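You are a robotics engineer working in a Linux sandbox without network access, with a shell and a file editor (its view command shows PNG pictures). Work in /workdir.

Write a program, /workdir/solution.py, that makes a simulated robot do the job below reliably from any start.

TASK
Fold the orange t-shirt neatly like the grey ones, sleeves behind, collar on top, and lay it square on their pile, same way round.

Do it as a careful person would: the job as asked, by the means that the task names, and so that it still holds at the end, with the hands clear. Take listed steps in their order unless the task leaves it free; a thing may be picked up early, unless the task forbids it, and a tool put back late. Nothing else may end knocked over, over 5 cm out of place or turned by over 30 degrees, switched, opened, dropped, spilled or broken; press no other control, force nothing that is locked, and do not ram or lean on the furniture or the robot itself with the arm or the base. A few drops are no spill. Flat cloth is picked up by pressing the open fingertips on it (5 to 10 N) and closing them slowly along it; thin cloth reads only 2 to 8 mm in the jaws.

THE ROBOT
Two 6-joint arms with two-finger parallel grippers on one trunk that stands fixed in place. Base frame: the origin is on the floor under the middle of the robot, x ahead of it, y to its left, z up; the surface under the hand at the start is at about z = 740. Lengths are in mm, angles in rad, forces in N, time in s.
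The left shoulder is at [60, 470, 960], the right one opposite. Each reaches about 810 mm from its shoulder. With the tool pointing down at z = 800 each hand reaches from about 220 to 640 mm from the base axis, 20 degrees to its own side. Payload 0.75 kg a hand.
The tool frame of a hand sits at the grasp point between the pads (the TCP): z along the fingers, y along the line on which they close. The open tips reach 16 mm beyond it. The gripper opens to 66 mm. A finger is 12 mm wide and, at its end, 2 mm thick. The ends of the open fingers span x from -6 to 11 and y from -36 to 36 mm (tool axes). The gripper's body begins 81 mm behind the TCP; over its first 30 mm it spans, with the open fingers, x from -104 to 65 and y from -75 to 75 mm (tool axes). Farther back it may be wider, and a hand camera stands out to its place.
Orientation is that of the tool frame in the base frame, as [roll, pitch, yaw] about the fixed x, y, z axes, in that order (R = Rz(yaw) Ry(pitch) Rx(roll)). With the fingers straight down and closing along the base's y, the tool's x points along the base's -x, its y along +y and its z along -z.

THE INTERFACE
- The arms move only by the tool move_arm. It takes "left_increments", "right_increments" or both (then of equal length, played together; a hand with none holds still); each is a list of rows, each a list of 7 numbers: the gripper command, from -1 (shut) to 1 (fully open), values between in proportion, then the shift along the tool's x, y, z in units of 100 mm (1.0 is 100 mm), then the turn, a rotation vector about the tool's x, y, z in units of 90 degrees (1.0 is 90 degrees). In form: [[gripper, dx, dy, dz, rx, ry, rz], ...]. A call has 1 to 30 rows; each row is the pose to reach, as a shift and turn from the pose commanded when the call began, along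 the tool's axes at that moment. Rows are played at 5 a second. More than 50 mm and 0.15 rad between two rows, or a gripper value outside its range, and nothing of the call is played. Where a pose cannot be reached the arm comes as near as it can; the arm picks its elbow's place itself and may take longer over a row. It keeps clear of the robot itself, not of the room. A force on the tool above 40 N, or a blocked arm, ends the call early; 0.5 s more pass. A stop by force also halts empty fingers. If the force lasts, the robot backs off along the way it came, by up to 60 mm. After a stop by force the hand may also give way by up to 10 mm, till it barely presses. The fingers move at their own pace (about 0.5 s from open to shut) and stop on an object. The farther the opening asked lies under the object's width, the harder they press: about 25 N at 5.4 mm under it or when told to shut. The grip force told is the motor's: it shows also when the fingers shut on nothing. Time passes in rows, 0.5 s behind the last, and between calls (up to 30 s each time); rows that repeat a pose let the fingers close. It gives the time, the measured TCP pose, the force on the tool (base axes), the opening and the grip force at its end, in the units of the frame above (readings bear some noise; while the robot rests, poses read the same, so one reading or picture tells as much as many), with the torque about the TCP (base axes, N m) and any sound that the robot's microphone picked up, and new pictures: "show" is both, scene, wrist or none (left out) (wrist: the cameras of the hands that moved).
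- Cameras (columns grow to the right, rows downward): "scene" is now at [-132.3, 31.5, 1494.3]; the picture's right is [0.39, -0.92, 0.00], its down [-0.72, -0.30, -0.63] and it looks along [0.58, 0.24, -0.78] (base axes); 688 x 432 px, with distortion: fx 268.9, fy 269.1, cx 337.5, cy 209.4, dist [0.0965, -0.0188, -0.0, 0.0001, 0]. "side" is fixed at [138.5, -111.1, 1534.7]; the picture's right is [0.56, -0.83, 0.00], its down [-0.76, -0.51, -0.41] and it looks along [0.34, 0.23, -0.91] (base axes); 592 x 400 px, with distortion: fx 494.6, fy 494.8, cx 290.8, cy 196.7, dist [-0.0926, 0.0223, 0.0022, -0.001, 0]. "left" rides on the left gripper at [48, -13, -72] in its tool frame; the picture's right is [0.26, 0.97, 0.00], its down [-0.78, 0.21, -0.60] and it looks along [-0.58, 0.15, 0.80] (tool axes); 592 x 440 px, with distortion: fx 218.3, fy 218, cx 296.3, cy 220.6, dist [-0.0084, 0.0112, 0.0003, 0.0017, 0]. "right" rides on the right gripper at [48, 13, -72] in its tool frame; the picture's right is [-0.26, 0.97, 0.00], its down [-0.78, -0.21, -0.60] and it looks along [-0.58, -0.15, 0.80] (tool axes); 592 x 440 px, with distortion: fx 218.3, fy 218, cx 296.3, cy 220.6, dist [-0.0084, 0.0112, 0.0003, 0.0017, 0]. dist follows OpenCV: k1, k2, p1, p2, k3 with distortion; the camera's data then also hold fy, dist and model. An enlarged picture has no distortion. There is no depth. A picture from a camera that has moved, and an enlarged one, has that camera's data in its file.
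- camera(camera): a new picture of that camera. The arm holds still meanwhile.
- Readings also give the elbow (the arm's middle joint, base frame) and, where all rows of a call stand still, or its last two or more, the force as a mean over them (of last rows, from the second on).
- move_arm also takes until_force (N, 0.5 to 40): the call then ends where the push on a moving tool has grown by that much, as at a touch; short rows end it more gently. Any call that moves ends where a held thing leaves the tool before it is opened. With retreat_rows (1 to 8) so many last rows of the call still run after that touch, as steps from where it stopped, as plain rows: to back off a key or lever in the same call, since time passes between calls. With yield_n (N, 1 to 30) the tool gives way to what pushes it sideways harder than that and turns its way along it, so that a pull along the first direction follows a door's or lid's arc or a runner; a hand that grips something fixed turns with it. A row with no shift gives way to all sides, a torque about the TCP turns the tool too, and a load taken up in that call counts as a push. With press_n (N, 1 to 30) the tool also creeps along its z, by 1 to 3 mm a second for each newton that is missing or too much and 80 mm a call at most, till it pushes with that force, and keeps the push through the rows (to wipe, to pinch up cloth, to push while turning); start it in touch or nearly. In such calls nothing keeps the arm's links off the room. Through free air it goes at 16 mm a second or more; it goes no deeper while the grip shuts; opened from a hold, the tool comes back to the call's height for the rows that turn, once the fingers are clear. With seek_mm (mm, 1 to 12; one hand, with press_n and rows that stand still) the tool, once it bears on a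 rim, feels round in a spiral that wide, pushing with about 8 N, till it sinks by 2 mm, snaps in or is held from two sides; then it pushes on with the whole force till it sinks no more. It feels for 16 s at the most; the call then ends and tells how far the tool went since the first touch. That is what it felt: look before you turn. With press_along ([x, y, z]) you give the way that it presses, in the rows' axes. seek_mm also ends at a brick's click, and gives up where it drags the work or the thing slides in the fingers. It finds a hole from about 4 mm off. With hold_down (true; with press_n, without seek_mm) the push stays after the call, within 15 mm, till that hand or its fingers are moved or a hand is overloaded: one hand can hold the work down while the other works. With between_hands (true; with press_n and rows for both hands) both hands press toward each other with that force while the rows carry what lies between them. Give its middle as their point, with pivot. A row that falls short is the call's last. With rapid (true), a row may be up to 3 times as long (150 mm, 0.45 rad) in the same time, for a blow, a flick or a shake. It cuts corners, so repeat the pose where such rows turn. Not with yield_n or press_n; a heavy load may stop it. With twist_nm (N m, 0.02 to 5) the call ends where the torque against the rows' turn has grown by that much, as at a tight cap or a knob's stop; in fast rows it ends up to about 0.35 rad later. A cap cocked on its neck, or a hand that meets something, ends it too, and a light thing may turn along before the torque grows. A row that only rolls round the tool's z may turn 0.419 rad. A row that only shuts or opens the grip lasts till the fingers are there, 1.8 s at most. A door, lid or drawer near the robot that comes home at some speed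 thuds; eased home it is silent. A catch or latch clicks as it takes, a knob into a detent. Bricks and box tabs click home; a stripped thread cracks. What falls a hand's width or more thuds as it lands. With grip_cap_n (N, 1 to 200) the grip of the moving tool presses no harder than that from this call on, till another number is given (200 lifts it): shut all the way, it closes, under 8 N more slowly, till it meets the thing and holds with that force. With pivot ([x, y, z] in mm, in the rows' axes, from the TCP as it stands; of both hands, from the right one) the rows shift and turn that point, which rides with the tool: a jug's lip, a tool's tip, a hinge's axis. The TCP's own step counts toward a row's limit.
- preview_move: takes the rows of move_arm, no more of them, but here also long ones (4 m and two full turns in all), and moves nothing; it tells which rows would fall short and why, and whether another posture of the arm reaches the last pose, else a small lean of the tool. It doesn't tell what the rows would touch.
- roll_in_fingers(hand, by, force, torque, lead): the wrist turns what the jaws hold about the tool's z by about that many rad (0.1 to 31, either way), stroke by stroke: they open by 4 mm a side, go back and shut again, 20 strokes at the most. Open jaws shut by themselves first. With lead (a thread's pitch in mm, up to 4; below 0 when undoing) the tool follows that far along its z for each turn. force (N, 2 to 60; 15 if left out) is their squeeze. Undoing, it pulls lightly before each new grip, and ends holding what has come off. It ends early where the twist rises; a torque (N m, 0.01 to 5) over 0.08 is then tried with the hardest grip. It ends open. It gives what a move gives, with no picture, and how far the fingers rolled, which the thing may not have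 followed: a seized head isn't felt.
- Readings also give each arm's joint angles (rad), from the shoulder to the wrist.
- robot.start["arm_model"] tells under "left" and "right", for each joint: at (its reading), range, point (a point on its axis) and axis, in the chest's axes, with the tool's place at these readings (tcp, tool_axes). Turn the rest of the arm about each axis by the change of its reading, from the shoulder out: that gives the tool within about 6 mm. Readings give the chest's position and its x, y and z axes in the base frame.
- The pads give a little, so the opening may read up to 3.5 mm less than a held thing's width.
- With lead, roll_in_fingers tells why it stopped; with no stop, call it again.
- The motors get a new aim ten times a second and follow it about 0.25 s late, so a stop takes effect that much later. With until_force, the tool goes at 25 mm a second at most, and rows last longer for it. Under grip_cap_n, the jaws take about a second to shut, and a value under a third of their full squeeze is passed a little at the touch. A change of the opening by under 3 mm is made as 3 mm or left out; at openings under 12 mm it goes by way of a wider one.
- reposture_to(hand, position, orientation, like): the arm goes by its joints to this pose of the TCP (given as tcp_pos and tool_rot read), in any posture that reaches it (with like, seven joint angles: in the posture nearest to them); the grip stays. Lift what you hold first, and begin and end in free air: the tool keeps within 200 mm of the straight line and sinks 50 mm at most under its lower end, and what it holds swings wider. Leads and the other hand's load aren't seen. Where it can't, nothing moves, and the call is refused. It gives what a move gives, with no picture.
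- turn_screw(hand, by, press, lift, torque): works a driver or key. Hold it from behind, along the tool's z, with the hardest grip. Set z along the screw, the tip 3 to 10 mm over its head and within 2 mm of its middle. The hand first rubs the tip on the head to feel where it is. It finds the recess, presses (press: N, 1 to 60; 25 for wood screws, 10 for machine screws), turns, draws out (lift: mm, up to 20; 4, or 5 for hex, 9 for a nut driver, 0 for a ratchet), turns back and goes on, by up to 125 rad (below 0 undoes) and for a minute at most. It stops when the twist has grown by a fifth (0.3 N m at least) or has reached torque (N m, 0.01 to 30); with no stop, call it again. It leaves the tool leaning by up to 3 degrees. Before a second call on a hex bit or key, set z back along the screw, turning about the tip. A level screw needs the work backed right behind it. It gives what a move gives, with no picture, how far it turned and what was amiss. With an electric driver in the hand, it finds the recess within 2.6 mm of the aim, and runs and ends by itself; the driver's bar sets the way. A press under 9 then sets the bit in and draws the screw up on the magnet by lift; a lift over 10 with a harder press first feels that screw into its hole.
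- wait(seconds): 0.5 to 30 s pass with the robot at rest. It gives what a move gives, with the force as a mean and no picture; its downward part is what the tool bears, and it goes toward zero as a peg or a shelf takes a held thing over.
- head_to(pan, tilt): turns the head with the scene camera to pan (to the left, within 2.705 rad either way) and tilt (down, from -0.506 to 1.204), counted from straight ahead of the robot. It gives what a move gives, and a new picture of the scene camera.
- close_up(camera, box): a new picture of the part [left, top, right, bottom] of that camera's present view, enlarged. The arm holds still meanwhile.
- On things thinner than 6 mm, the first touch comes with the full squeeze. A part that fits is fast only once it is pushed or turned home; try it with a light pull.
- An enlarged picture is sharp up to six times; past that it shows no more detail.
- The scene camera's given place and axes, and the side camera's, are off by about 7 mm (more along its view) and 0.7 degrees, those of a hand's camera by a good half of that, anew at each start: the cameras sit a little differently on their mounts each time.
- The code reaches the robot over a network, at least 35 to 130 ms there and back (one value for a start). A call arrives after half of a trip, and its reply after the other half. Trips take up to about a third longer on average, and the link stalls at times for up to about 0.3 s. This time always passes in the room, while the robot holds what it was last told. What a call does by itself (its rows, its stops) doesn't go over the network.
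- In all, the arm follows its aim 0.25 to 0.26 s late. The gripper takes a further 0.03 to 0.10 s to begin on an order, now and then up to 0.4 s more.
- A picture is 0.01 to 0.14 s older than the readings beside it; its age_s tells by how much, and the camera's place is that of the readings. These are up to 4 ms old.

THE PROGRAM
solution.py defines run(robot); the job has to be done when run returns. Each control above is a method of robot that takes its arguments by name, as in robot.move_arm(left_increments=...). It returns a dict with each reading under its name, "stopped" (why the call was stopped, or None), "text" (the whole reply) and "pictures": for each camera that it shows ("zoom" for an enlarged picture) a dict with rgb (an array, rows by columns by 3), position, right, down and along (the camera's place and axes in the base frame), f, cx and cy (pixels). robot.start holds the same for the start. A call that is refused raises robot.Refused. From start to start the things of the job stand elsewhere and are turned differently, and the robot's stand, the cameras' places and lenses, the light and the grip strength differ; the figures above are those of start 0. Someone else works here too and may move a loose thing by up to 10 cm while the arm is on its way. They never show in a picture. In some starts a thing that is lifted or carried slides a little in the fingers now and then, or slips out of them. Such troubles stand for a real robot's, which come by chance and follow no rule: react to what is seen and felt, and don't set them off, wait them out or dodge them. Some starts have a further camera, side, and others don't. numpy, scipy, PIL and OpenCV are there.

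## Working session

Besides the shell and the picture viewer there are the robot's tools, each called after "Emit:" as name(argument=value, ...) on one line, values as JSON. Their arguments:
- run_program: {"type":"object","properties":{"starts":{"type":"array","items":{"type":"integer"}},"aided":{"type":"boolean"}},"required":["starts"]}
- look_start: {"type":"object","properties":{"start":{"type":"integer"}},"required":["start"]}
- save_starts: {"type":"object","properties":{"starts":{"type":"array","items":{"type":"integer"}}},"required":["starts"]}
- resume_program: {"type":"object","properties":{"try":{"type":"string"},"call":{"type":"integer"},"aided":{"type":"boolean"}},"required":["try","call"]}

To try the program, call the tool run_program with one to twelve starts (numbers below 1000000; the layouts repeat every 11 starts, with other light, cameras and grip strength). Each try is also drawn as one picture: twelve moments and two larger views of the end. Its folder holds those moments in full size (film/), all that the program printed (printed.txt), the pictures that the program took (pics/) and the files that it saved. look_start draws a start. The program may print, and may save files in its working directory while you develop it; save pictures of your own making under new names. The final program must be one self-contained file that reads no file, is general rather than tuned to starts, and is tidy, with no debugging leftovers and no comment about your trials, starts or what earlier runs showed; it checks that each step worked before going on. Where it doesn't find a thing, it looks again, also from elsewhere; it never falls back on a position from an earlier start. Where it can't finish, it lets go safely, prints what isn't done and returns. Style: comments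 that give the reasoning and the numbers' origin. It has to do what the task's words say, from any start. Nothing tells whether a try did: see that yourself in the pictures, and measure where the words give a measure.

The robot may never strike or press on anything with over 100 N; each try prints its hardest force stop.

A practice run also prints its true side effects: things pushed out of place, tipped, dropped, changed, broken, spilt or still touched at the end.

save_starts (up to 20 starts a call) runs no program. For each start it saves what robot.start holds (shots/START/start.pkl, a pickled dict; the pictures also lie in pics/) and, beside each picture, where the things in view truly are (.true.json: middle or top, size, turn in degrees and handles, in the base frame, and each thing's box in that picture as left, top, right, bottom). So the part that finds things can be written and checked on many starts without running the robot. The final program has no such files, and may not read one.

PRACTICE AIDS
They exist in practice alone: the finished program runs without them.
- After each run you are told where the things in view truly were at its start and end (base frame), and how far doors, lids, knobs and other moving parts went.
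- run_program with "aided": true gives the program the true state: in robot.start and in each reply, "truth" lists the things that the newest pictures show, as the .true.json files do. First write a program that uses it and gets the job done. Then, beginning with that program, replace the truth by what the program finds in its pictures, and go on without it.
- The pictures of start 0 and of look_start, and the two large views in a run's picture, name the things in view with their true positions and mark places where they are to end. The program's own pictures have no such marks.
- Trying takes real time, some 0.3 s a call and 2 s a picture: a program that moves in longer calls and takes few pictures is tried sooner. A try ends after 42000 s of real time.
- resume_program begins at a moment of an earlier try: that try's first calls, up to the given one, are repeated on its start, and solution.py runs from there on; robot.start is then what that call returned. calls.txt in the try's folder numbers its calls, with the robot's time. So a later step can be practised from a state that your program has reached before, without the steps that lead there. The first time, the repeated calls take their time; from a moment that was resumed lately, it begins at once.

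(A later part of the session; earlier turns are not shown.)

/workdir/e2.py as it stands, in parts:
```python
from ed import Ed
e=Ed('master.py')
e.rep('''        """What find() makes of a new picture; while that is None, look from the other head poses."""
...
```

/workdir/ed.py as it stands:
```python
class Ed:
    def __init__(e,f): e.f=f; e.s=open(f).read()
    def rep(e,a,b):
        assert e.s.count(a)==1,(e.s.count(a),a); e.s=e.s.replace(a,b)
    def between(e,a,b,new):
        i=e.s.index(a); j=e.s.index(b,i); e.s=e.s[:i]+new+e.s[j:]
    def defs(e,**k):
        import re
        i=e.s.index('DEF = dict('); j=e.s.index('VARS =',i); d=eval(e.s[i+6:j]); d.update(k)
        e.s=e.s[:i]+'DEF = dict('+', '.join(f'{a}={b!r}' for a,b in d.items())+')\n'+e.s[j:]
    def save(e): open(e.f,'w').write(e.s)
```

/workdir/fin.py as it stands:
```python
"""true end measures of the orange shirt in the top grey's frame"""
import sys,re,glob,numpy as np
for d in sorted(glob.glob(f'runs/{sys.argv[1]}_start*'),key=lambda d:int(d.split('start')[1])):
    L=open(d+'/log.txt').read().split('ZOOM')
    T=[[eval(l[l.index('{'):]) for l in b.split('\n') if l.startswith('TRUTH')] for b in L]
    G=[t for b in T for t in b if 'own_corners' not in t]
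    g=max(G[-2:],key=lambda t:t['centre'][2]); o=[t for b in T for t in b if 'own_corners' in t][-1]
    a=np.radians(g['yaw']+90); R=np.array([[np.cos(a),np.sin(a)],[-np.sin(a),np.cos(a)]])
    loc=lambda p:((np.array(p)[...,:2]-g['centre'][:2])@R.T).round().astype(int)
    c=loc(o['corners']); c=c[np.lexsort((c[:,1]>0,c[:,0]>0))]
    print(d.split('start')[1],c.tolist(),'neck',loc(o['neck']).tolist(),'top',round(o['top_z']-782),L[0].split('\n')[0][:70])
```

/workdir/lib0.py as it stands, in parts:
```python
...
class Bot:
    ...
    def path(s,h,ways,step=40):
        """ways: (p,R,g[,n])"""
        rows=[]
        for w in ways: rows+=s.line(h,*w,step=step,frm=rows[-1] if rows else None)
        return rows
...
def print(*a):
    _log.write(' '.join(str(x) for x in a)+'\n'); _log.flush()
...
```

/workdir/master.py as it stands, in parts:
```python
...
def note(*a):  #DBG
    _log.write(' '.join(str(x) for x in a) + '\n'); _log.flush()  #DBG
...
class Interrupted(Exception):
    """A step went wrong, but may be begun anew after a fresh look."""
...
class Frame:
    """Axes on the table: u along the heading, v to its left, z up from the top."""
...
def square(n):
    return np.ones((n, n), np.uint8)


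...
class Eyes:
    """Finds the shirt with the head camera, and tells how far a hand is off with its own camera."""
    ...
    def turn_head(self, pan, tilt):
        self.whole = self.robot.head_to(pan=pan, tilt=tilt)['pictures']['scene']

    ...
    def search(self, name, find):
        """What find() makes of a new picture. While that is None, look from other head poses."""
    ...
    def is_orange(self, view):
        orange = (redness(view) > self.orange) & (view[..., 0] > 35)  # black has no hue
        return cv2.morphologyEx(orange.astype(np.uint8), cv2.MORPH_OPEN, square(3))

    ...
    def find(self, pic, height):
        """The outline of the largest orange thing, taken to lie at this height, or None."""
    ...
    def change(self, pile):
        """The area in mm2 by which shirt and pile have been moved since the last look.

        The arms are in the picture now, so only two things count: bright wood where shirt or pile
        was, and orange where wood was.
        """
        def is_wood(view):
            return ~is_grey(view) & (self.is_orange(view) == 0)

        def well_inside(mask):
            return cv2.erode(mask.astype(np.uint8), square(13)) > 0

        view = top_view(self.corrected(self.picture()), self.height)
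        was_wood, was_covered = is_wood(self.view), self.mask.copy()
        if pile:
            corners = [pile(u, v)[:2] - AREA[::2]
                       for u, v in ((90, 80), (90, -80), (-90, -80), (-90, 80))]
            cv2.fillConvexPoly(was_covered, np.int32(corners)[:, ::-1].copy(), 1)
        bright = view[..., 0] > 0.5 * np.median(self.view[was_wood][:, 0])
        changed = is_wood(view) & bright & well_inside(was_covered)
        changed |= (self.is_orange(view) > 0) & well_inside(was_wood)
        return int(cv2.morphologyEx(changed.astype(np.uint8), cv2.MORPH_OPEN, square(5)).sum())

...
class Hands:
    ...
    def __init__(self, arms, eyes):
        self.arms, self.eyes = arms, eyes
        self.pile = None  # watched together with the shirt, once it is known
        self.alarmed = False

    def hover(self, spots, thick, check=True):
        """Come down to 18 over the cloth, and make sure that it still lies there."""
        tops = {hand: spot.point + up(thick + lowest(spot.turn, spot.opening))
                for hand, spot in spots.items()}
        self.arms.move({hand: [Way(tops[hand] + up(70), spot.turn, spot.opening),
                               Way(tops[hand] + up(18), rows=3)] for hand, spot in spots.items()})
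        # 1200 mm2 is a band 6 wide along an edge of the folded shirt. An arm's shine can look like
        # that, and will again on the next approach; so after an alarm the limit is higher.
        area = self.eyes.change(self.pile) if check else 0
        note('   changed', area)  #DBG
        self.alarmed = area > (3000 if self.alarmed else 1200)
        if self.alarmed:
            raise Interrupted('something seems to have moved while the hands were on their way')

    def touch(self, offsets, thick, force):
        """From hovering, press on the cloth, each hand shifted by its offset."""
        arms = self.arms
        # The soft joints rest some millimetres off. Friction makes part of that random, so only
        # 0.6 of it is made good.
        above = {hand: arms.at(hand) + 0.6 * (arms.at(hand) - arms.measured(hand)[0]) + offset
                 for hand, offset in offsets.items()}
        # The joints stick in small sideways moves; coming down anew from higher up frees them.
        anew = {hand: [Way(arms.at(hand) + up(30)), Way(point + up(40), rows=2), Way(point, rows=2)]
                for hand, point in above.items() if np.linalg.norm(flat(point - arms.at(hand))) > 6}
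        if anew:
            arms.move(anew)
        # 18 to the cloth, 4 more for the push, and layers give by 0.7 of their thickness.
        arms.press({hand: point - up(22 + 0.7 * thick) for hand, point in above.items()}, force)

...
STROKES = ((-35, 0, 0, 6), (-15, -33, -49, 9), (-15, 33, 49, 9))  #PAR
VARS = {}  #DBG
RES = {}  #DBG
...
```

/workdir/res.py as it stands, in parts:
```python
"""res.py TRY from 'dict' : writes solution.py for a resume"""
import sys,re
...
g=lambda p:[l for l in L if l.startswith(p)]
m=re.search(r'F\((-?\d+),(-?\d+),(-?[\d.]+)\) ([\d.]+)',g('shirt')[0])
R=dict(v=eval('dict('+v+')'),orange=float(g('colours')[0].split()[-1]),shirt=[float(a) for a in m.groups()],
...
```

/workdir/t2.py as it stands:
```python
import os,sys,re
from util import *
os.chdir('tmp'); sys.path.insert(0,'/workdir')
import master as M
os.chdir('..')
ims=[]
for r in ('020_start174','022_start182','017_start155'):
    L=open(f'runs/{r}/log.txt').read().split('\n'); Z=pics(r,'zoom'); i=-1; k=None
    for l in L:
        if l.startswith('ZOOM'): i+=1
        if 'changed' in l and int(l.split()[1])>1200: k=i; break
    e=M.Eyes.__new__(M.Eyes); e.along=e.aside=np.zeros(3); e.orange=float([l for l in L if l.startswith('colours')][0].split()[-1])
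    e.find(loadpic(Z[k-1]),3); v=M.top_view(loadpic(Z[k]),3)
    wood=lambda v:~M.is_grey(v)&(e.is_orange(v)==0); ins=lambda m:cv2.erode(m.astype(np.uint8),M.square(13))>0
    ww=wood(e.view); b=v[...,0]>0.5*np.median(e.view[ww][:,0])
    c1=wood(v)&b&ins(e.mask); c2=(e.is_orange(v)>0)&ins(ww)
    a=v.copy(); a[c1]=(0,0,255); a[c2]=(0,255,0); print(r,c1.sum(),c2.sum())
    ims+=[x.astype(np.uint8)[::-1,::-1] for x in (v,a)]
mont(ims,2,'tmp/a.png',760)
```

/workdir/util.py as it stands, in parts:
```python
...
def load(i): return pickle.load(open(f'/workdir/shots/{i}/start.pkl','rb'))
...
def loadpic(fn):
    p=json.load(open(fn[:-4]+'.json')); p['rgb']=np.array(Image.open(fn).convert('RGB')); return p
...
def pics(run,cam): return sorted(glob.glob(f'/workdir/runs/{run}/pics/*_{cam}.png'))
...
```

View /workdir/tmp/a.png

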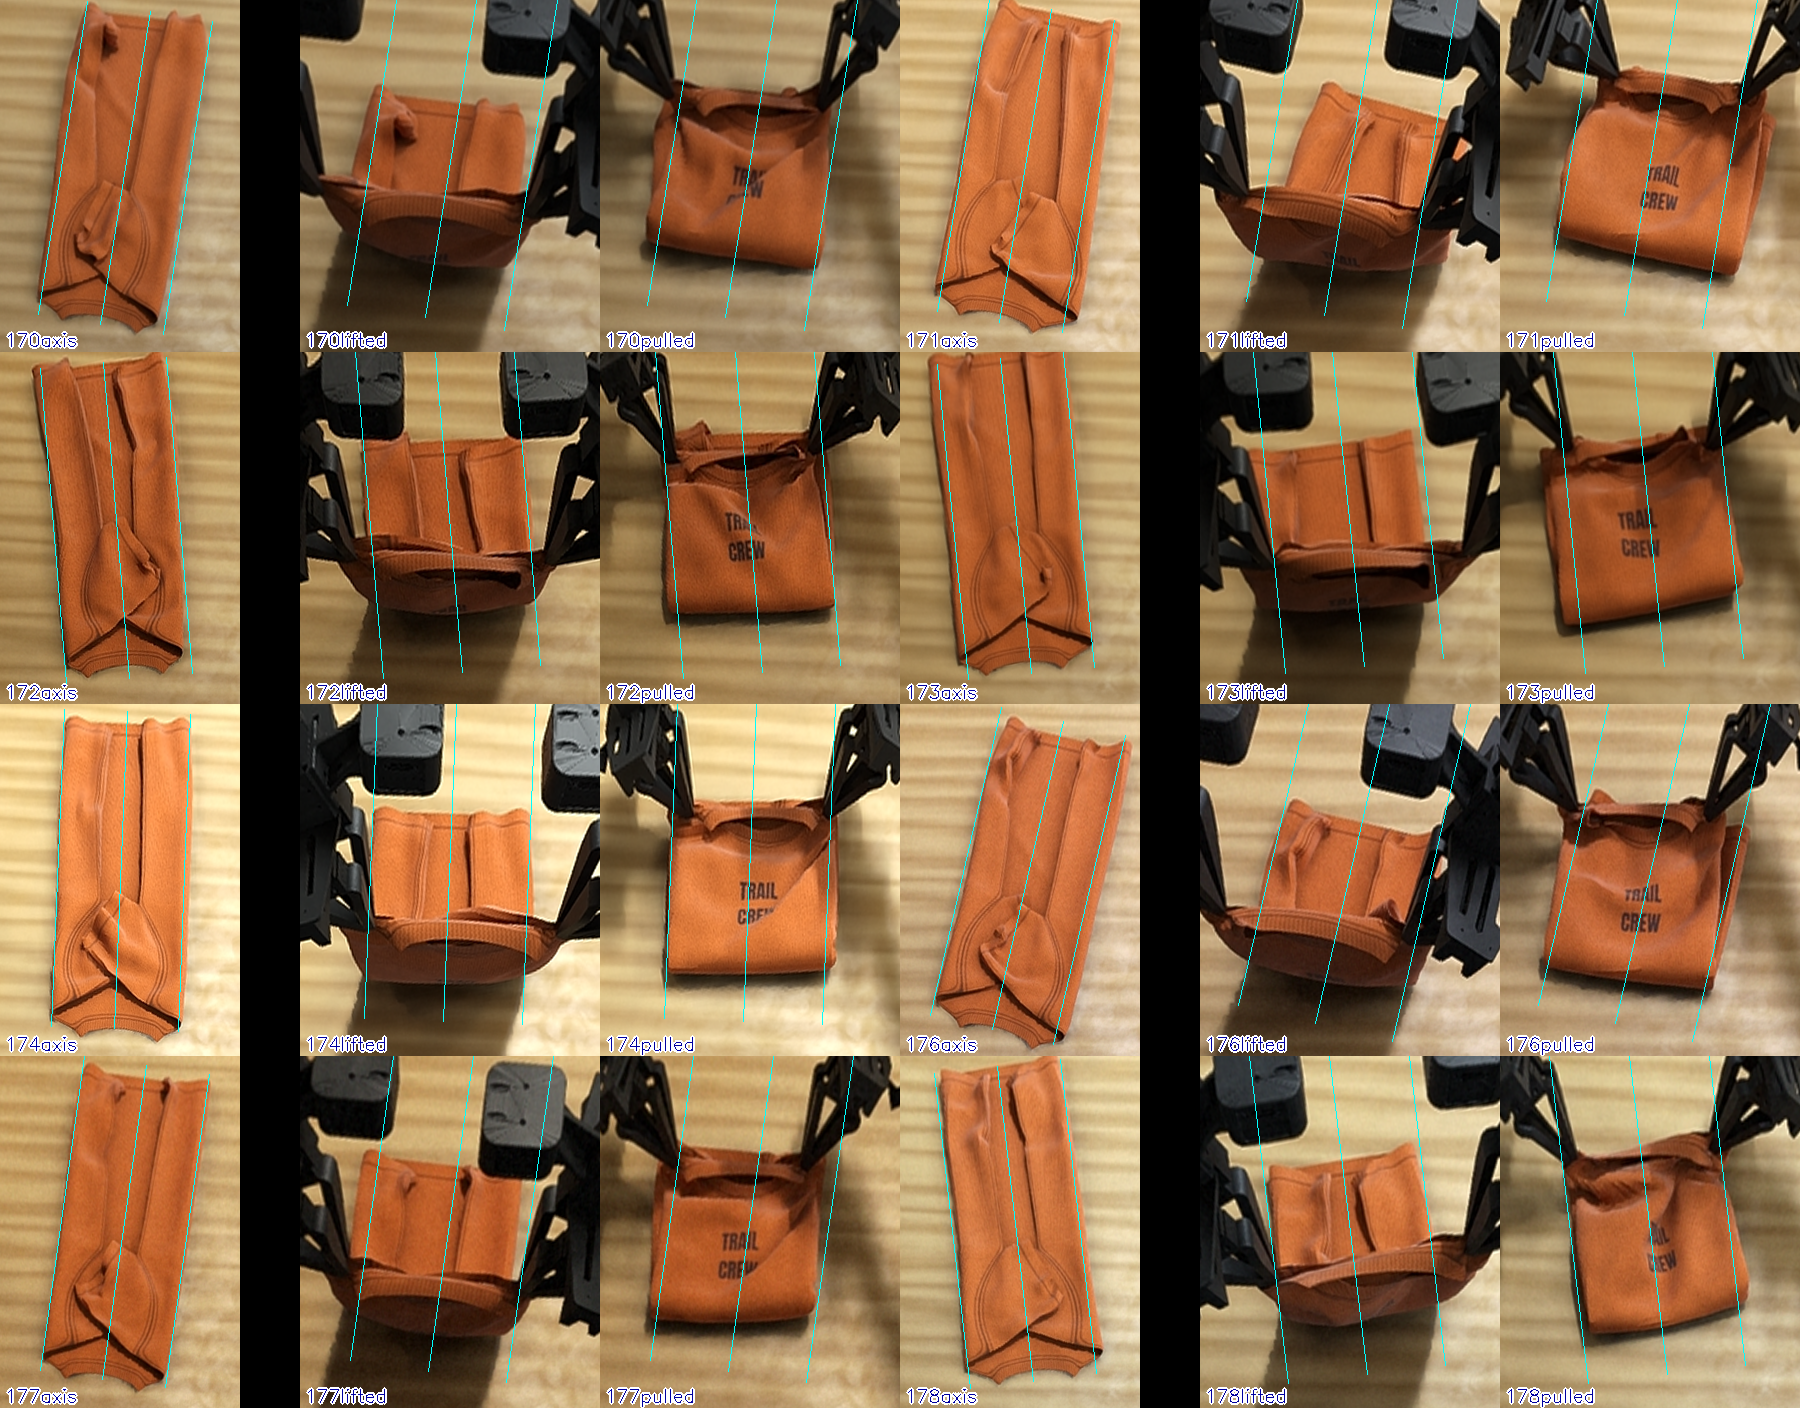

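```bash
cd /workdir; sed -i "s/,'017_start155')/)/; s/2,'tmp\/a.png',760/4,'tmp\/b.png',480/" t2.py; python3 t2.py
```

```text
020_start174 659 3831
022_start182 583 4018
```

View /workdir/tmp/b.png

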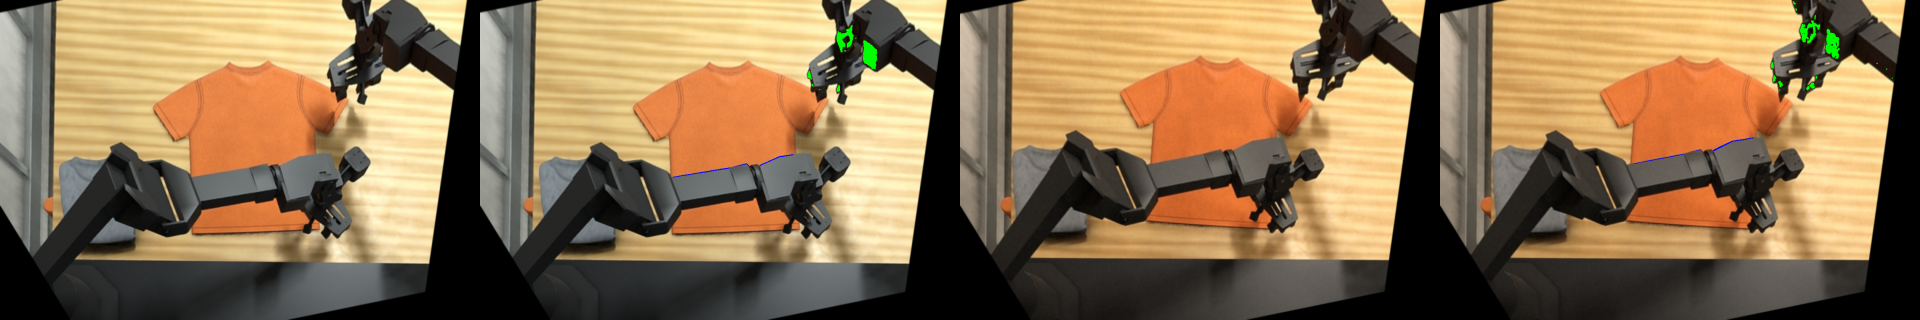

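```bash
cd /workdir; cat > e3.py <<'E'
from ed import Ed
e=Ed('master.py')
e.rep('''        The arms are in the picture now, so only two things count: bright wood where shirt or pile
        was, and orange where wood was.
''','''        The dark arms are in the picture now, and dimly mirror both wood and shirt. So only bright
        places count: wood where shirt or pile was, and orange where wood was.
''')
e.rep('''        bright = view[..., 0] > 0.5 * np.median(self.view[was_wood][:, 0])
        changed = is_wood(view) & bright & well_inside(was_covered)
        changed |= (self.is_orange(view) > 0) & well_inside(was_wood)
''','''        changed = is_wood(view) & well_inside(was_covered)
        changed |= (self.is_orange(view) > 0) & well_inside(was_wood)
        changed &= view[..., 0] > 0.55 * np.median(self.view[was_wood][:, 0])
''')
e.between("        # 1200 mm2 is a band","    def touch(",'''        # 1200 mm2 is a band 6 wide along an edge of the folded shirt.
        if check and self.eyes.change(self.pile) > 1200:
            raise Interrupted('something was moved while the hands were on their way')

''')
e.rep("        self.alarmed = False\n","")
e.rep("        return int(cv2.morph","        note('   changed', cv2.morphologyEx(changed.astype(np.uint8), cv2.MORPH_OPEN, square(5)).sum())  #DBG\n        return int(cv2.morph")
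e.save()
E
python3 e3.py; cat > t2.py <<'E'
import os,sys,re
from util import *
os.chdir('tmp'); sys.path.insert(0,'/workdir')
import master as M
os.chdir('..')
for d in sorted(glob.glob('runs/02[02]_start*'))+['runs/017_start155']:
    r=d[5:]; L=open(f'runs/{r}/log.txt').read().split('\n'); Z=pics(r,'zoom'); i=-1; o=[]; m=[]; pile=None
    for l in L:
        if l.startswith('ZOOM'): i+=1
        q=re.search(r'pile F\((-?\d+),(-?\d+),(-?[\d.]+)',l)
        if q: pile=M.Frame([float(q[1]),float(q[2])],float(q[3]))
        if l.startswith('aside'): aside=np.array([float(a) for a in re.findall(r'-?[\d.]+',l)])
        if 'changed' in l:
            e=M.Eyes.__new__(M.Eyes); e.along=np.zeros(3); e.aside=aside; c=[l for l in L if l.startswith('colours')]; e.orange=float(c[0].split()[-1]) if c else .36
            e.find(loadpic(Z[i-1]),3); p=loadpic(Z[i]); e.picture=lambda:p; o.append(e.change(pile))
            e.aside=aside+[0,25,0]; m.append(e.change(pile))
    print(r,o,min(m))
E
python3 t2.py
```

```text
020_start170 [0, 0, 0, 0, 0, 0, 0] 5923
020_start171 [0, 0, 0, 0, 0, 0, 0] 5103
020_start172 [0, 0, 0, 0, 0, 0, 0] 6130
020_start173 [0, 0, 0, 0, 0, 0, 0] 5835
020_start174 [0, 0, 0, 0, 0, 0, 0] 5430
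020_start175 [0, 0, 0, 0, 0, 0, 0] 6445
020_start176 [0, 0, 0, 0, 0, 0, 0] 5856
020_start177 [0, 0, 0, 0, 0, 0, 0] 4848
020_start178 [0, 0, 0, 25, 0, 0, 0] 6589
020_start179 [0, 0, 0, 0, 0, 0, 0] 5901
020_start180 [0, 0, 0, 0, 0, 0, 0] 6117
020_start181 [0, 0, 0, 0, 0, 0, 0] 6309
022_start182 [0, 0, 0, 57, 0, 0, 0] 4917
022_start183 [0, 0, 0, 0, 0, 0, 0] 6202
022_start184 [0, 0, 0, 0, 0, 0, 0] 5714
022_start185 [0, 0, 0, 0, 0, 0, 0] 4952
022_start186 [0, 0, 0, 0, 0, 0, 0] 6341
022_start187 [0, 0, 0, 0, 0, 0, 25] 6639
022_start188 [0, 0, 0, 0, 0, 0, 0] 5108
022_start189 [0, 0, 0, 0, 0, 0, 0] 5444
022_start190 [0, 0, 0, 0, 0, 0, 0] 4679
022_start191 [0, 0, 0, 0, 0, 0, 0] 5802
022_start192 [0, 0, 0, 0, 0, 0, 0] 6044
022_start193 [0, 0, 0, 0, 0, 0, 0] 4560
017_start155 [0, 0, 0] 8698
```

```bash
cd /workdir; python3 - <<'E'
from ed import Ed
e=Ed('master.py')
e.rep("# 1200 mm2 is a band 6 wide along an edge of the folded shirt.","# 600 mm2 is a band 3 wide along an edge of the folded shirt: more than a picture's noise.")
e.rep("self.eyes.change(self.pile) > 1200","self.eyes.change(self.pile) > 600")
e.save()
from util import load
B={'STROKES':((-62,0,0,6),(-18,0,0,6),(-8,-33,-49,9),(-8,33,49,9))}
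d={load(i)['pictures']['scene']['f']:B for i in (194,196,198,200,201)}
s=open('master.py').read().replace('VARS = {}  #DBG','VARS = '+repr(d)+'  #DBG'); open('solution.py','w').write(s)
E
cp solution.py dev.py; python3 fake7.py dev 194,195,196
```

```text
Done. The folded shirt lies on the pile: 226 x 184 mm, turned by 2 degrees, its corners from -8 to 5 mm beyond the edges of the pile.
194 182 ['   hem 448 0 -1 [-90.  90.] grasp 54']
Done. The folded shirt lies on the pile: 226 x 184 mm, turned by 2 degrees, its corners from -8 to 5 mm beyond the edges of the pile.
195 182 ['   hem 448 0 -1 [-90.  90.] grasp 54']
Done. The folded shirt lies on the pile: 226 x 184 mm, turned by 2 degrees, its corners from -8 to 5 mm beyond the edges of the pile.
196 180 ['   hem 448 0 -1 [-90.  90.] grasp 54']
```

Emit:
run_program(starts=[194,195,196,197,198,199,200,201,202,203,204,205], aided=true)

```text
start 194: the program ran to its end; ended at 231 s after 122 calls; force stops 0; side effects: none; picture: runs/032_start194/film.png
truly, at the start (base frame, mm): orange t-shirt middle [418.0, -24.0, 742.0], its own corners (two of the hem, then the upper outer ends) [[184.0, -187.0, 742.0], [189.0, 146.0, 742.0], [537.0, 226.0, 743.0], [529.0, -278.0, 743.0]], the middle of its top edge [621.0, -27.0, 742.0], 100% lying open; folded grey t-shirt middle [342.0, 379.0, 771.0], turned -87.0 degrees; folded grey t-shirt middle [353.0, 384.0, 750.0], turned -90.0 degrees
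truly, at the end (base frame, mm): orange t-shirt middle [330.0, 373.0, 793.0], its own corners (two of the hem, then the upper outer ends) [[441.0, 411.0, 797.0], [423.0, 332.0, 787.0], [364.0, 399.0, 795.0], [324.0, 365.0, 787.0]], the middle of its top edge [431.0, 381.0, 792.0], 28% lying open; folded grey t-shirt middle [342.0, 379.0, 771.0], turned -87.0 degrees; folded grey t-shirt middle [353.0, 384.0, 750.0], turned -90.0 degrees
Not done: the folded shirt is on the pile, but not square on it: 212 x 193 mm, turned by -6 degrees, its corners from -20 to 21 mm beyond the edges of the pile.

start 195: the program ran to its end; ended at 203 s after 112 calls; force stops 0; side effects: none; picture: runs/032_start195/film.png
truly, at the start (base frame, mm): orange t-shirt middle [455.0, -37.0, 742.0], its own corners (two of the hem, then the upper outer ends) [[222.0, -202.0, 742.0], [225.0, 131.0, 742.0], [572.0, 214.0, 743.0], [568.0, -290.0, 743.0]], the middle of its top edge [658.0, -38.0, 742.0], 100% lying open; folded grey t-shirt middle [345.0, 372.0, 771.0], turned -86.0 degrees; folded grey t-shirt middle [357.0, 378.0, 750.0], turned -89.0 degrees
truly, at the end (base frame, mm): orange t-shirt middle [326.0, 364.0, 793.0], its own corners (two of the hem, then the upper outer ends) [[420.0, 408.0, 790.0], [431.0, 320.0, 797.0], [339.0, 384.0, 794.0], [320.0, 368.0, 786.0]], the middle of its top edge [426.0, 363.0, 788.0], 28% lying open; folded grey t-shirt middle [344.0, 372.0, 771.0], turned -86.0 degrees; folded grey t-shirt middle [357.0, 378.0, 750.0], turned -89.0 degrees
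Not done: the folded shirt is on the pile, but not square on it: 214 x 206 mm, turned by 2 degrees, its corners from -16 to 21 mm beyond the edges of the pile.

start 196: the program ran to its end; ended at 215 s after 115 calls; force stops 0; side effects: none; picture: runs/032_start196/film.png
truly, at the start (base frame, mm): orange t-shirt middle [486.0, 80.0, 742.0], its own corners (two of the hem, then the upper outer ends) [[262.0, -96.0, 742.0], [248.0, 236.0, 742.0], [590.0, 337.0, 743.0], [612.0, -167.0, 743.0]], the middle of its top edge [689.0, 89.0, 742.0], 100% lying open; folded grey t-shirt middle [361.0, 460.0, 771.0], turned -86.0 degrees; folded grey t-shirt middle [374.0, 466.0, 750.0], turned -89.0 degrees
truly, at the end (base frame, mm): orange t-shirt middle [355.0, 457.0, 792.0], its own corners (two of the hem, then the upper outer ends) [[456.0, 502.0, 791.0], [450.0, 448.0, 792.0], [380.0, 502.0, 790.0], [373.0, 414.0, 796.0]], the middle of its top edge [456.0, 472.0, 788.0], 27% lying open; folded grey t-shirt middle [361.0, 460.0, 771.0], turned -86.0 degrees; folded grey t-shirt middle [374.0, 466.0, 750.0], turned -89.0 degrees
Done. The folded shirt lies on the pile: 216 x 183 mm, turned by 2 degrees, its corners from -15 to 5 mm beyond the edges of the pile.

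start 197: the program ran to its end; ended at 194 s after 112 calls; force stops 0; side effects: none; picture: runs/032_start197/film.png
truly, at the start (base frame, mm): orange t-shirt middle [440.0, -12.0, 742.0], its own corners (two of the hem, then the upper outer ends) [[205.0, -174.0, 742.0], [212.0, 159.0, 742.0], [560.0, 238.0, 743.0], [550.0, -267.0, 743.0]], the middle of its top edge [643.0, -16.0, 742.0], 100% lying open; folded grey t-shirt middle [335.0, 375.0, 771.0], turned -89.0 degrees; folded grey t-shirt middle [345.0, 379.0, 750.0], turned -91.0 degrees
truly, at the end (base frame, mm): orange t-shirt middle [319.0, 375.0, 793.0], its own corners (two of the hem, then the upper outer ends) [[416.0, 415.0, 790.0], [409.0, 341.0, 796.0], [341.0, 390.0, 787.0], [314.0, 473.0, 788.0]], the middle of its top edge [421.0, 373.0, 789.0], 29% lying open; folded grey t-shirt middle [325.0, 375.0, 771.0], turned -89.0 degrees; folded grey t-shirt middle [344.0, 379.0, 750.0], turned -91.0 degrees
Done. The folded shirt lies on the pile: 214 x 209 mm, turned by -2 degrees, its corners from -15 to 14 mm beyond the edges of the pile.

start 198: the program ran to its end; ended at 194 s after 112 calls; force stops 0; side effects: none; picture: runs/032_start198/film.png
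truly, at the start (base frame, mm): orange t-shirt middle [443.0, 36.0, 742.0], its own corners (two of the hem, then the upper outer ends) [[205.0, -121.0, 742.0], [218.0, 211.0, 742.0], [568.0, 283.0, 743.0], [548.0, -221.0, 743.0]], the middle of its top edge [646.0, 28.0, 742.0], 100% lying open; folded grey t-shirt middle [369.0, 414.0, 771.0], turned -87.0 degrees; folded grey t-shirt middle [380.0, 419.0, 750.0], turned -90.0 degrees
truly, at the end (base frame, mm): orange t-shirt middle [349.0, 401.0, 793.0], its own corners (two of the hem, then the upper outer ends) [[455.0, 444.0, 797.0], [449.0, 376.0, 790.0], [338.0, 293.0, 770.0], [356.0, 448.0, 789.0]], the middle of its top edge [446.0, 411.0, 788.0], 30% lying open; folded grey t-shirt middle [369.0, 414.0, 771.0], turned -87.0 degrees; folded grey t-shirt middle [380.0, 419.0, 750.0], turned -90.0 degrees
Not done: the folded shirt is on the pile, but not square on it: 223 x 209 mm, turned by -1 degrees, its corners from -13 to 22 mm beyond the edges of the pile.

start 199: the program ran to its end; ended at 190 s after 112 calls; force stops 0; side effects: none; picture: runs/032_start199/film.png
truly, at the start (base frame, mm): orange t-shirt middle [436.0, 63.0, 742.0], its own corners (two of the hem, then the upper outer ends) [[223.0, -126.0, 742.0], [189.0, 205.0, 742.0], [525.0, 325.0, 743.0], [576.0, -177.0, 743.0]], the middle of its top edge [638.0, 83.0, 742.0], 100% lying open; folded grey t-shirt middle [364.0, 462.0, 771.0], turned -87.0 degrees; folded grey t-shirt middle [375.0, 467.0, 750.0], turned -90.0 degrees
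truly, at the end (base frame, mm): orange t-shirt middle [346.0, 458.0, 793.0], its own corners (two of the hem, then the upper outer ends) [[424.0, 487.0, 790.0], [443.0, 443.0, 791.0], [381.0, 486.0, 789.0], [368.0, 445.0, 792.0]], the middle of its top edge [450.0, 457.0, 790.0], 28% lying open; folded grey t-shirt middle [364.0, 462.0, 771.0], turned -87.0 degrees; folded grey t-shirt middle [375.0, 467.0, 750.0], turned -90.0 degrees
Done. The folded shirt lies on the pile: 216 x 208 mm, turned by -1 degrees, its corners from -15 to 14 mm beyond the edges of the pile.

start 200: the program ran to its end; ended at 221 s after 114 calls; force stops 0; side effects: none; picture: runs/032_start200/film.png
truly, at the start (base frame, mm): orange t-shirt middle [445.0, -40.0, 742.0], its own corners (two of the hem, then the upper outer ends) [[223.0, -219.0, 742.0], [205.0, 114.0, 742.0], [546.0, 219.0, 743.0], [574.0, -285.0, 743.0]], the middle of its top edge [648.0, -28.0, 742.0], 100% lying open; folded grey t-shirt middle [362.0, 358.0, 771.0], turned -88.0 degrees; folded grey t-shirt middle [373.0, 363.0, 750.0], turned -90.0 degrees
truly, at the end (base frame, mm): orange t-shirt middle [352.0, 372.0, 793.0], its own corners (two of the hem, then the upper outer ends) [[436.0, 411.0, 797.0], [449.0, 344.0, 791.0], [383.0, 398.0, 787.0], [324.0, 466.0, 768.0]], the middle of its top edge [449.0, 379.0, 791.0], 29% lying open; folded grey t-shirt middle [362.0, 358.0, 771.0], turned -88.0 degrees; folded grey t-shirt middle [373.0, 363.0, 750.0], turned -90.0 degrees
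Not done: the folded shirt is on the pile, but not square on it: 218 x 210 mm, turned by 2 degrees, its corners from -10 to 30 mm beyond the edges of the pile.

start 201: the program ran to its end; ended at 200 s after 111 calls; force stops 0; side effects: none; picture: runs/032_start201/film.png
truly, at the start (base frame, mm): orange t-shirt middle [428.0, 32.0, 742.0], its own corners (two of the hem, then the upper outer ends) [[190.0, -125.0, 742.0], [204.0, 208.0, 742.0], [554.0, 279.0, 743.0], [532.0, -225.0, 743.0]], the middle of its top edge [631.0, 23.0, 742.0], 100% lying open; folded grey t-shirt middle [332.0, 424.0, 771.0], turned -89.0 degrees; folded grey t-shirt middle [342.0, 427.0, 750.0], turned -92.0 degrees
truly, at the end (base frame, mm): orange t-shirt middle [321.0, 427.0, 793.0], its own corners (two of the hem, then the upper outer ends) [[421.0, 498.0, 794.0], [420.0, 397.0, 794.0], [354.0, 388.0, 792.0], [336.0, 388.0, 798.0]], the middle of its top edge [413.0, 452.0, 792.0], 29% lying open; folded grey t-shirt middle [331.0, 424.0, 771.0], turned -89.0 degrees; folded grey t-shirt middle [342.0, 427.0, 750.0], turned -92.0 degrees
Done. The folded shirt lies on the pile: 216 x 201 mm, turned by 3 degrees, its corners from -13 to 14 mm beyond the edges of the pile.

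start 202: the program ran to its end; ended at 201 s after 113 calls; force stops 0; side effects: none; picture: runs/032_start202/film.png
truly, at the start (base frame, mm): orange t-shirt middle [418.0, 38.0, 742.0], its own corners (two of the hem, then the upper outer ends) [[190.0, -133.0, 742.0], [183.0, 200.0, 742.0], [528.0, 293.0, 743.0], [538.0, -212.0, 743.0]], the middle of its top edge [621.0, 42.0, 742.0], 100% lying open; folded grey t-shirt middle [373.0, 430.0, 771.0], turned -87.0 degrees; folded grey t-shirt middle [384.0, 435.0, 750.0], turned -90.0 degrees
truly, at the end (base frame, mm): orange t-shirt middle [360.0, 433.0, 794.0], its own corners (two of the hem, then the upper outer ends) [[457.0, 471.0, 790.0], [454.0, 398.0, 790.0], [406.0, 447.0, 786.0], [372.0, 403.0, 792.0]], the middle of its top edge [456.0, 457.0, 789.0], 28% lying open; folded grey t-shirt middle [373.0, 430.0, 771.0], turned -87.0 degrees; folded grey t-shirt middle [384.0, 435.0, 750.0], turned -90.0 degrees
Not done: the folded shirt is on the pile, but not square on it: 213 x 208 mm, turned by -3 degrees, its corners from -17 to 16 mm beyond the edges of the pile.

start 203: the program ran to its end; ended at 199 s after 117 calls; force stops 0; side effects: none; picture: runs/032_start203/film.png
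truly, at the start (base frame, mm): orange t-shirt middle [428.0, 31.0, 742.0], its own corners (two of the hem, then the upper outer ends) [[187.0, -121.0, 742.0], [208.0, 211.0, 742.0], [558.0, 275.0, 743.0], [527.0, -228.0, 743.0]], the middle of its top edge [631.0, 18.0, 742.0], 100% lying open; folded grey t-shirt middle [336.0, 409.0, 771.0], turned -91.0 degrees; folded grey t-shirt middle [346.0, 410.0, 750.0], turned -94.0 degrees
truly, at the end (base frame, mm): orange t-shirt middle [317.0, 408.0, 792.0], its own corners (two of the hem, then the upper outer ends) [[413.0, 471.0, 791.0], [426.0, 366.0, 793.0], [326.0, 450.0, 787.0], [338.0, 374.0, 793.0]], the middle of its top edge [421.0, 398.0, 790.0], 29% lying open; folded grey t-shirt middle [336.0, 409.0, 771.0], turned -91.0 degrees; folded grey t-shirt middle [346.0, 410.0, 750.0], turned -94.0 degrees
Done. The folded shirt lies on the pile: 214 x 195 mm, turned by 2 degrees, its corners from -17 to 12 mm beyond the edges of the pile.

start 204: the program ran to its end; ended at 204 s after 115 calls; force stops 0; side effects: none; picture: runs/032_start204/film.png
truly, at the start (base frame, mm): orange t-shirt middle [444.0, 75.0, 742.0], its own corners (two of the hem, then the upper outer ends) [[204.0, -80.0, 742.0], [221.0, 253.0, 742.0], [571.0, 321.0, 743.0], [546.0, -183.0, 743.0]], the middle of its top edge [647.0, 65.0, 742.0], 100% lying open; folded grey t-shirt middle [385.0, 475.0, 771.0], turned -89.0 degrees; folded grey t-shirt middle [395.0, 480.0, 750.0], turned -91.0 degrees
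truly, at the end (base frame, mm): orange t-shirt middle [369.0, 466.0, 792.0], its own corners (two of the hem, then the upper outer ends) [[470.0, 494.0, 791.0], [459.0, 428.0, 790.0], [403.0, 472.0, 786.0], [378.0, 457.0, 791.0]], the middle of its top edge [474.0, 464.0, 789.0], 30% lying open; folded grey t-shirt middle [385.0, 475.0, 771.0], turned -89.0 degrees; folded grey t-shirt middle [395.0, 480.0, 750.0], turned -91.0 degrees
Not done: the folded shirt is on the pile, but not square on it: 217 x 213 mm, turned by -5 degrees, its corners from -19 to 35 mm beyond the edges of the pile.

start 205: the program ran to its end; ended at 196 s after 119 calls; force stops 0; side effects: none; picture: runs/032_start205/film.png
truly, at the start (base frame, mm): orange t-shirt middle [418.0, -24.0, 742.0], its own corners (two of the hem, then the upper outer ends) [[184.0, -187.0, 742.0], [189.0, 146.0, 742.0], [537.0, 226.0, 743.0], [529.0, -278.0, 743.0]], the middle of its top edge [621.0, -27.0, 742.0], 100% lying open; folded grey t-shirt middle [342.0, 379.0, 771.0], turned -87.0 degrees; folded grey t-shirt middle [353.0, 384.0, 750.0], turned -90.0 degrees
truly, at the end (base frame, mm): orange t-shirt middle [327.0, 380.0, 793.0], its own corners (two of the hem, then the upper outer ends) [[434.0, 397.0, 792.0], [403.0, 342.0, 792.0], [367.0, 371.0, 787.0], [286.0, 474.0, 783.0]], the middle of its top edge [431.0, 404.0, 796.0], 29% lying open; folded grey t-shirt middle [342.0, 379.0, 771.0], turned -87.0 degrees; folded grey t-shirt middle [353.0, 384.0, 750.0], turned -90.0 degrees
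Not done: the folded shirt is on the pile, but not square on it: 209 x 206 mm, turned by -5 degrees, its corners from -23 to 19 mm beyond the edges of the pile.
```

```bash
cd /workdir; python3 fin.py 032 | cut -c1-120; python3 m7.py 032 all 'packet:-1:760,placed:-1:800,final:-1:800' 145,135 9 tmp/a.png 1980; grep -E 'CUT|MISSED|INTERR' runs/032*/log.txt | cut -c1-190 | head -30
```

```text
194 [[-110, -82], [-97, 96], [81, -114], [110, 81]] neck [89, -3] top 44 {'STROKES': ((-62, 0, 0, 6), (-18, 0, 0, 6), (-
195 [[-108, -97], [-116, 82], [90, -109], [89, 90]] neck [81, -15] top 36 {}
196 [[-97, -90], [-104, 89], [101, -88], [105, 89]] neck [96, 5] top 33 {'STROKES': ((-62, 0, 0, 6), (-18, 0, 0, 6), (-8
197 [[-105, -90], [-102, 90], [99, -95], [100, 94]] neck [96, -4] top 33 {}
198 [[-120, -102], [-112, 90], [88, -106], [103, 76]] neck [77, -7] top 35 {'STROKES': ((-62, 0, 0, 6), (-18, 0, 0, 6), 
199 [[-113, -97], [-108, 89], [80, -109], [70, 101]] neck [86, -9] top 37 {}
200 [[-105, -87], [-111, 97], [106, -80], [99, 93]] neck [88, 18] top 35 {'STROKES': ((-62, 0, 0, 6), (-18, 0, 0, 6), (-
201 [[-100, -94], [-112, 84], [101, -90], [99, 105]] neck [82, 27] top 35 {'STROKES': ((-62, 0, 0, 6), (-18, 0, 0, 6), (
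202 [[-115, -85], [-107, 96], [84, -103], [104, 86]] neck [84, 23] top 40 {}
203 [[-107, -92], [-120, 92], [98, -94], [84, 101]] neck [85, -10] top 36 {}
204 [[-113, -96], [-108, 94], [71, -127], [80, 96]] neck [89, -13] top 36 {}
205 [[-118, -80], [-95, 106], [71, -109], [92, 97]] neck [90, 20] top 33 {}
runs/032_start201/log.txt:CUT None ["left hand out of reach, approached as far as the arm can: row 3 (row 3: the arm would meet the robot's body; short by 7.0 mm and 0.0 rad)"]
runs/032_start201/log.txt:CUT None ["left hand out of reach, approached as far as the arm can: row 1 (row 1: the arm would meet the robot's body; short by 22.0 mm and 0.017 rad)"]
runs/032_start201/log.txt:CUT None ["left hand out of reach, approached as far as the arm can: row 1 (row 1: the arm would meet the robot's body; short by 21.0 mm and 0.017 rad)"]
runs/032_start203/log.txt:CUT None ["left hand out of reach, approached as far as the arm can: row 3 (row 3: the arm would meet the robot's body; short by 7.0 mm and 0.0 rad)"]
runs/032_start203/log.txt:CUT None ["left hand out of reach, approached as far as the arm can: row 1 (row 1: the arm would meet the robot's body; short by 21.0 mm and 0.017 rad)"]
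runs/032_start203/log.txt:CUT None ["left hand out of reach, approached as far as the arm can: row 1 (row 1: the arm would meet the robot's body; short by 21.0 mm and 0.017 rad)"]
```

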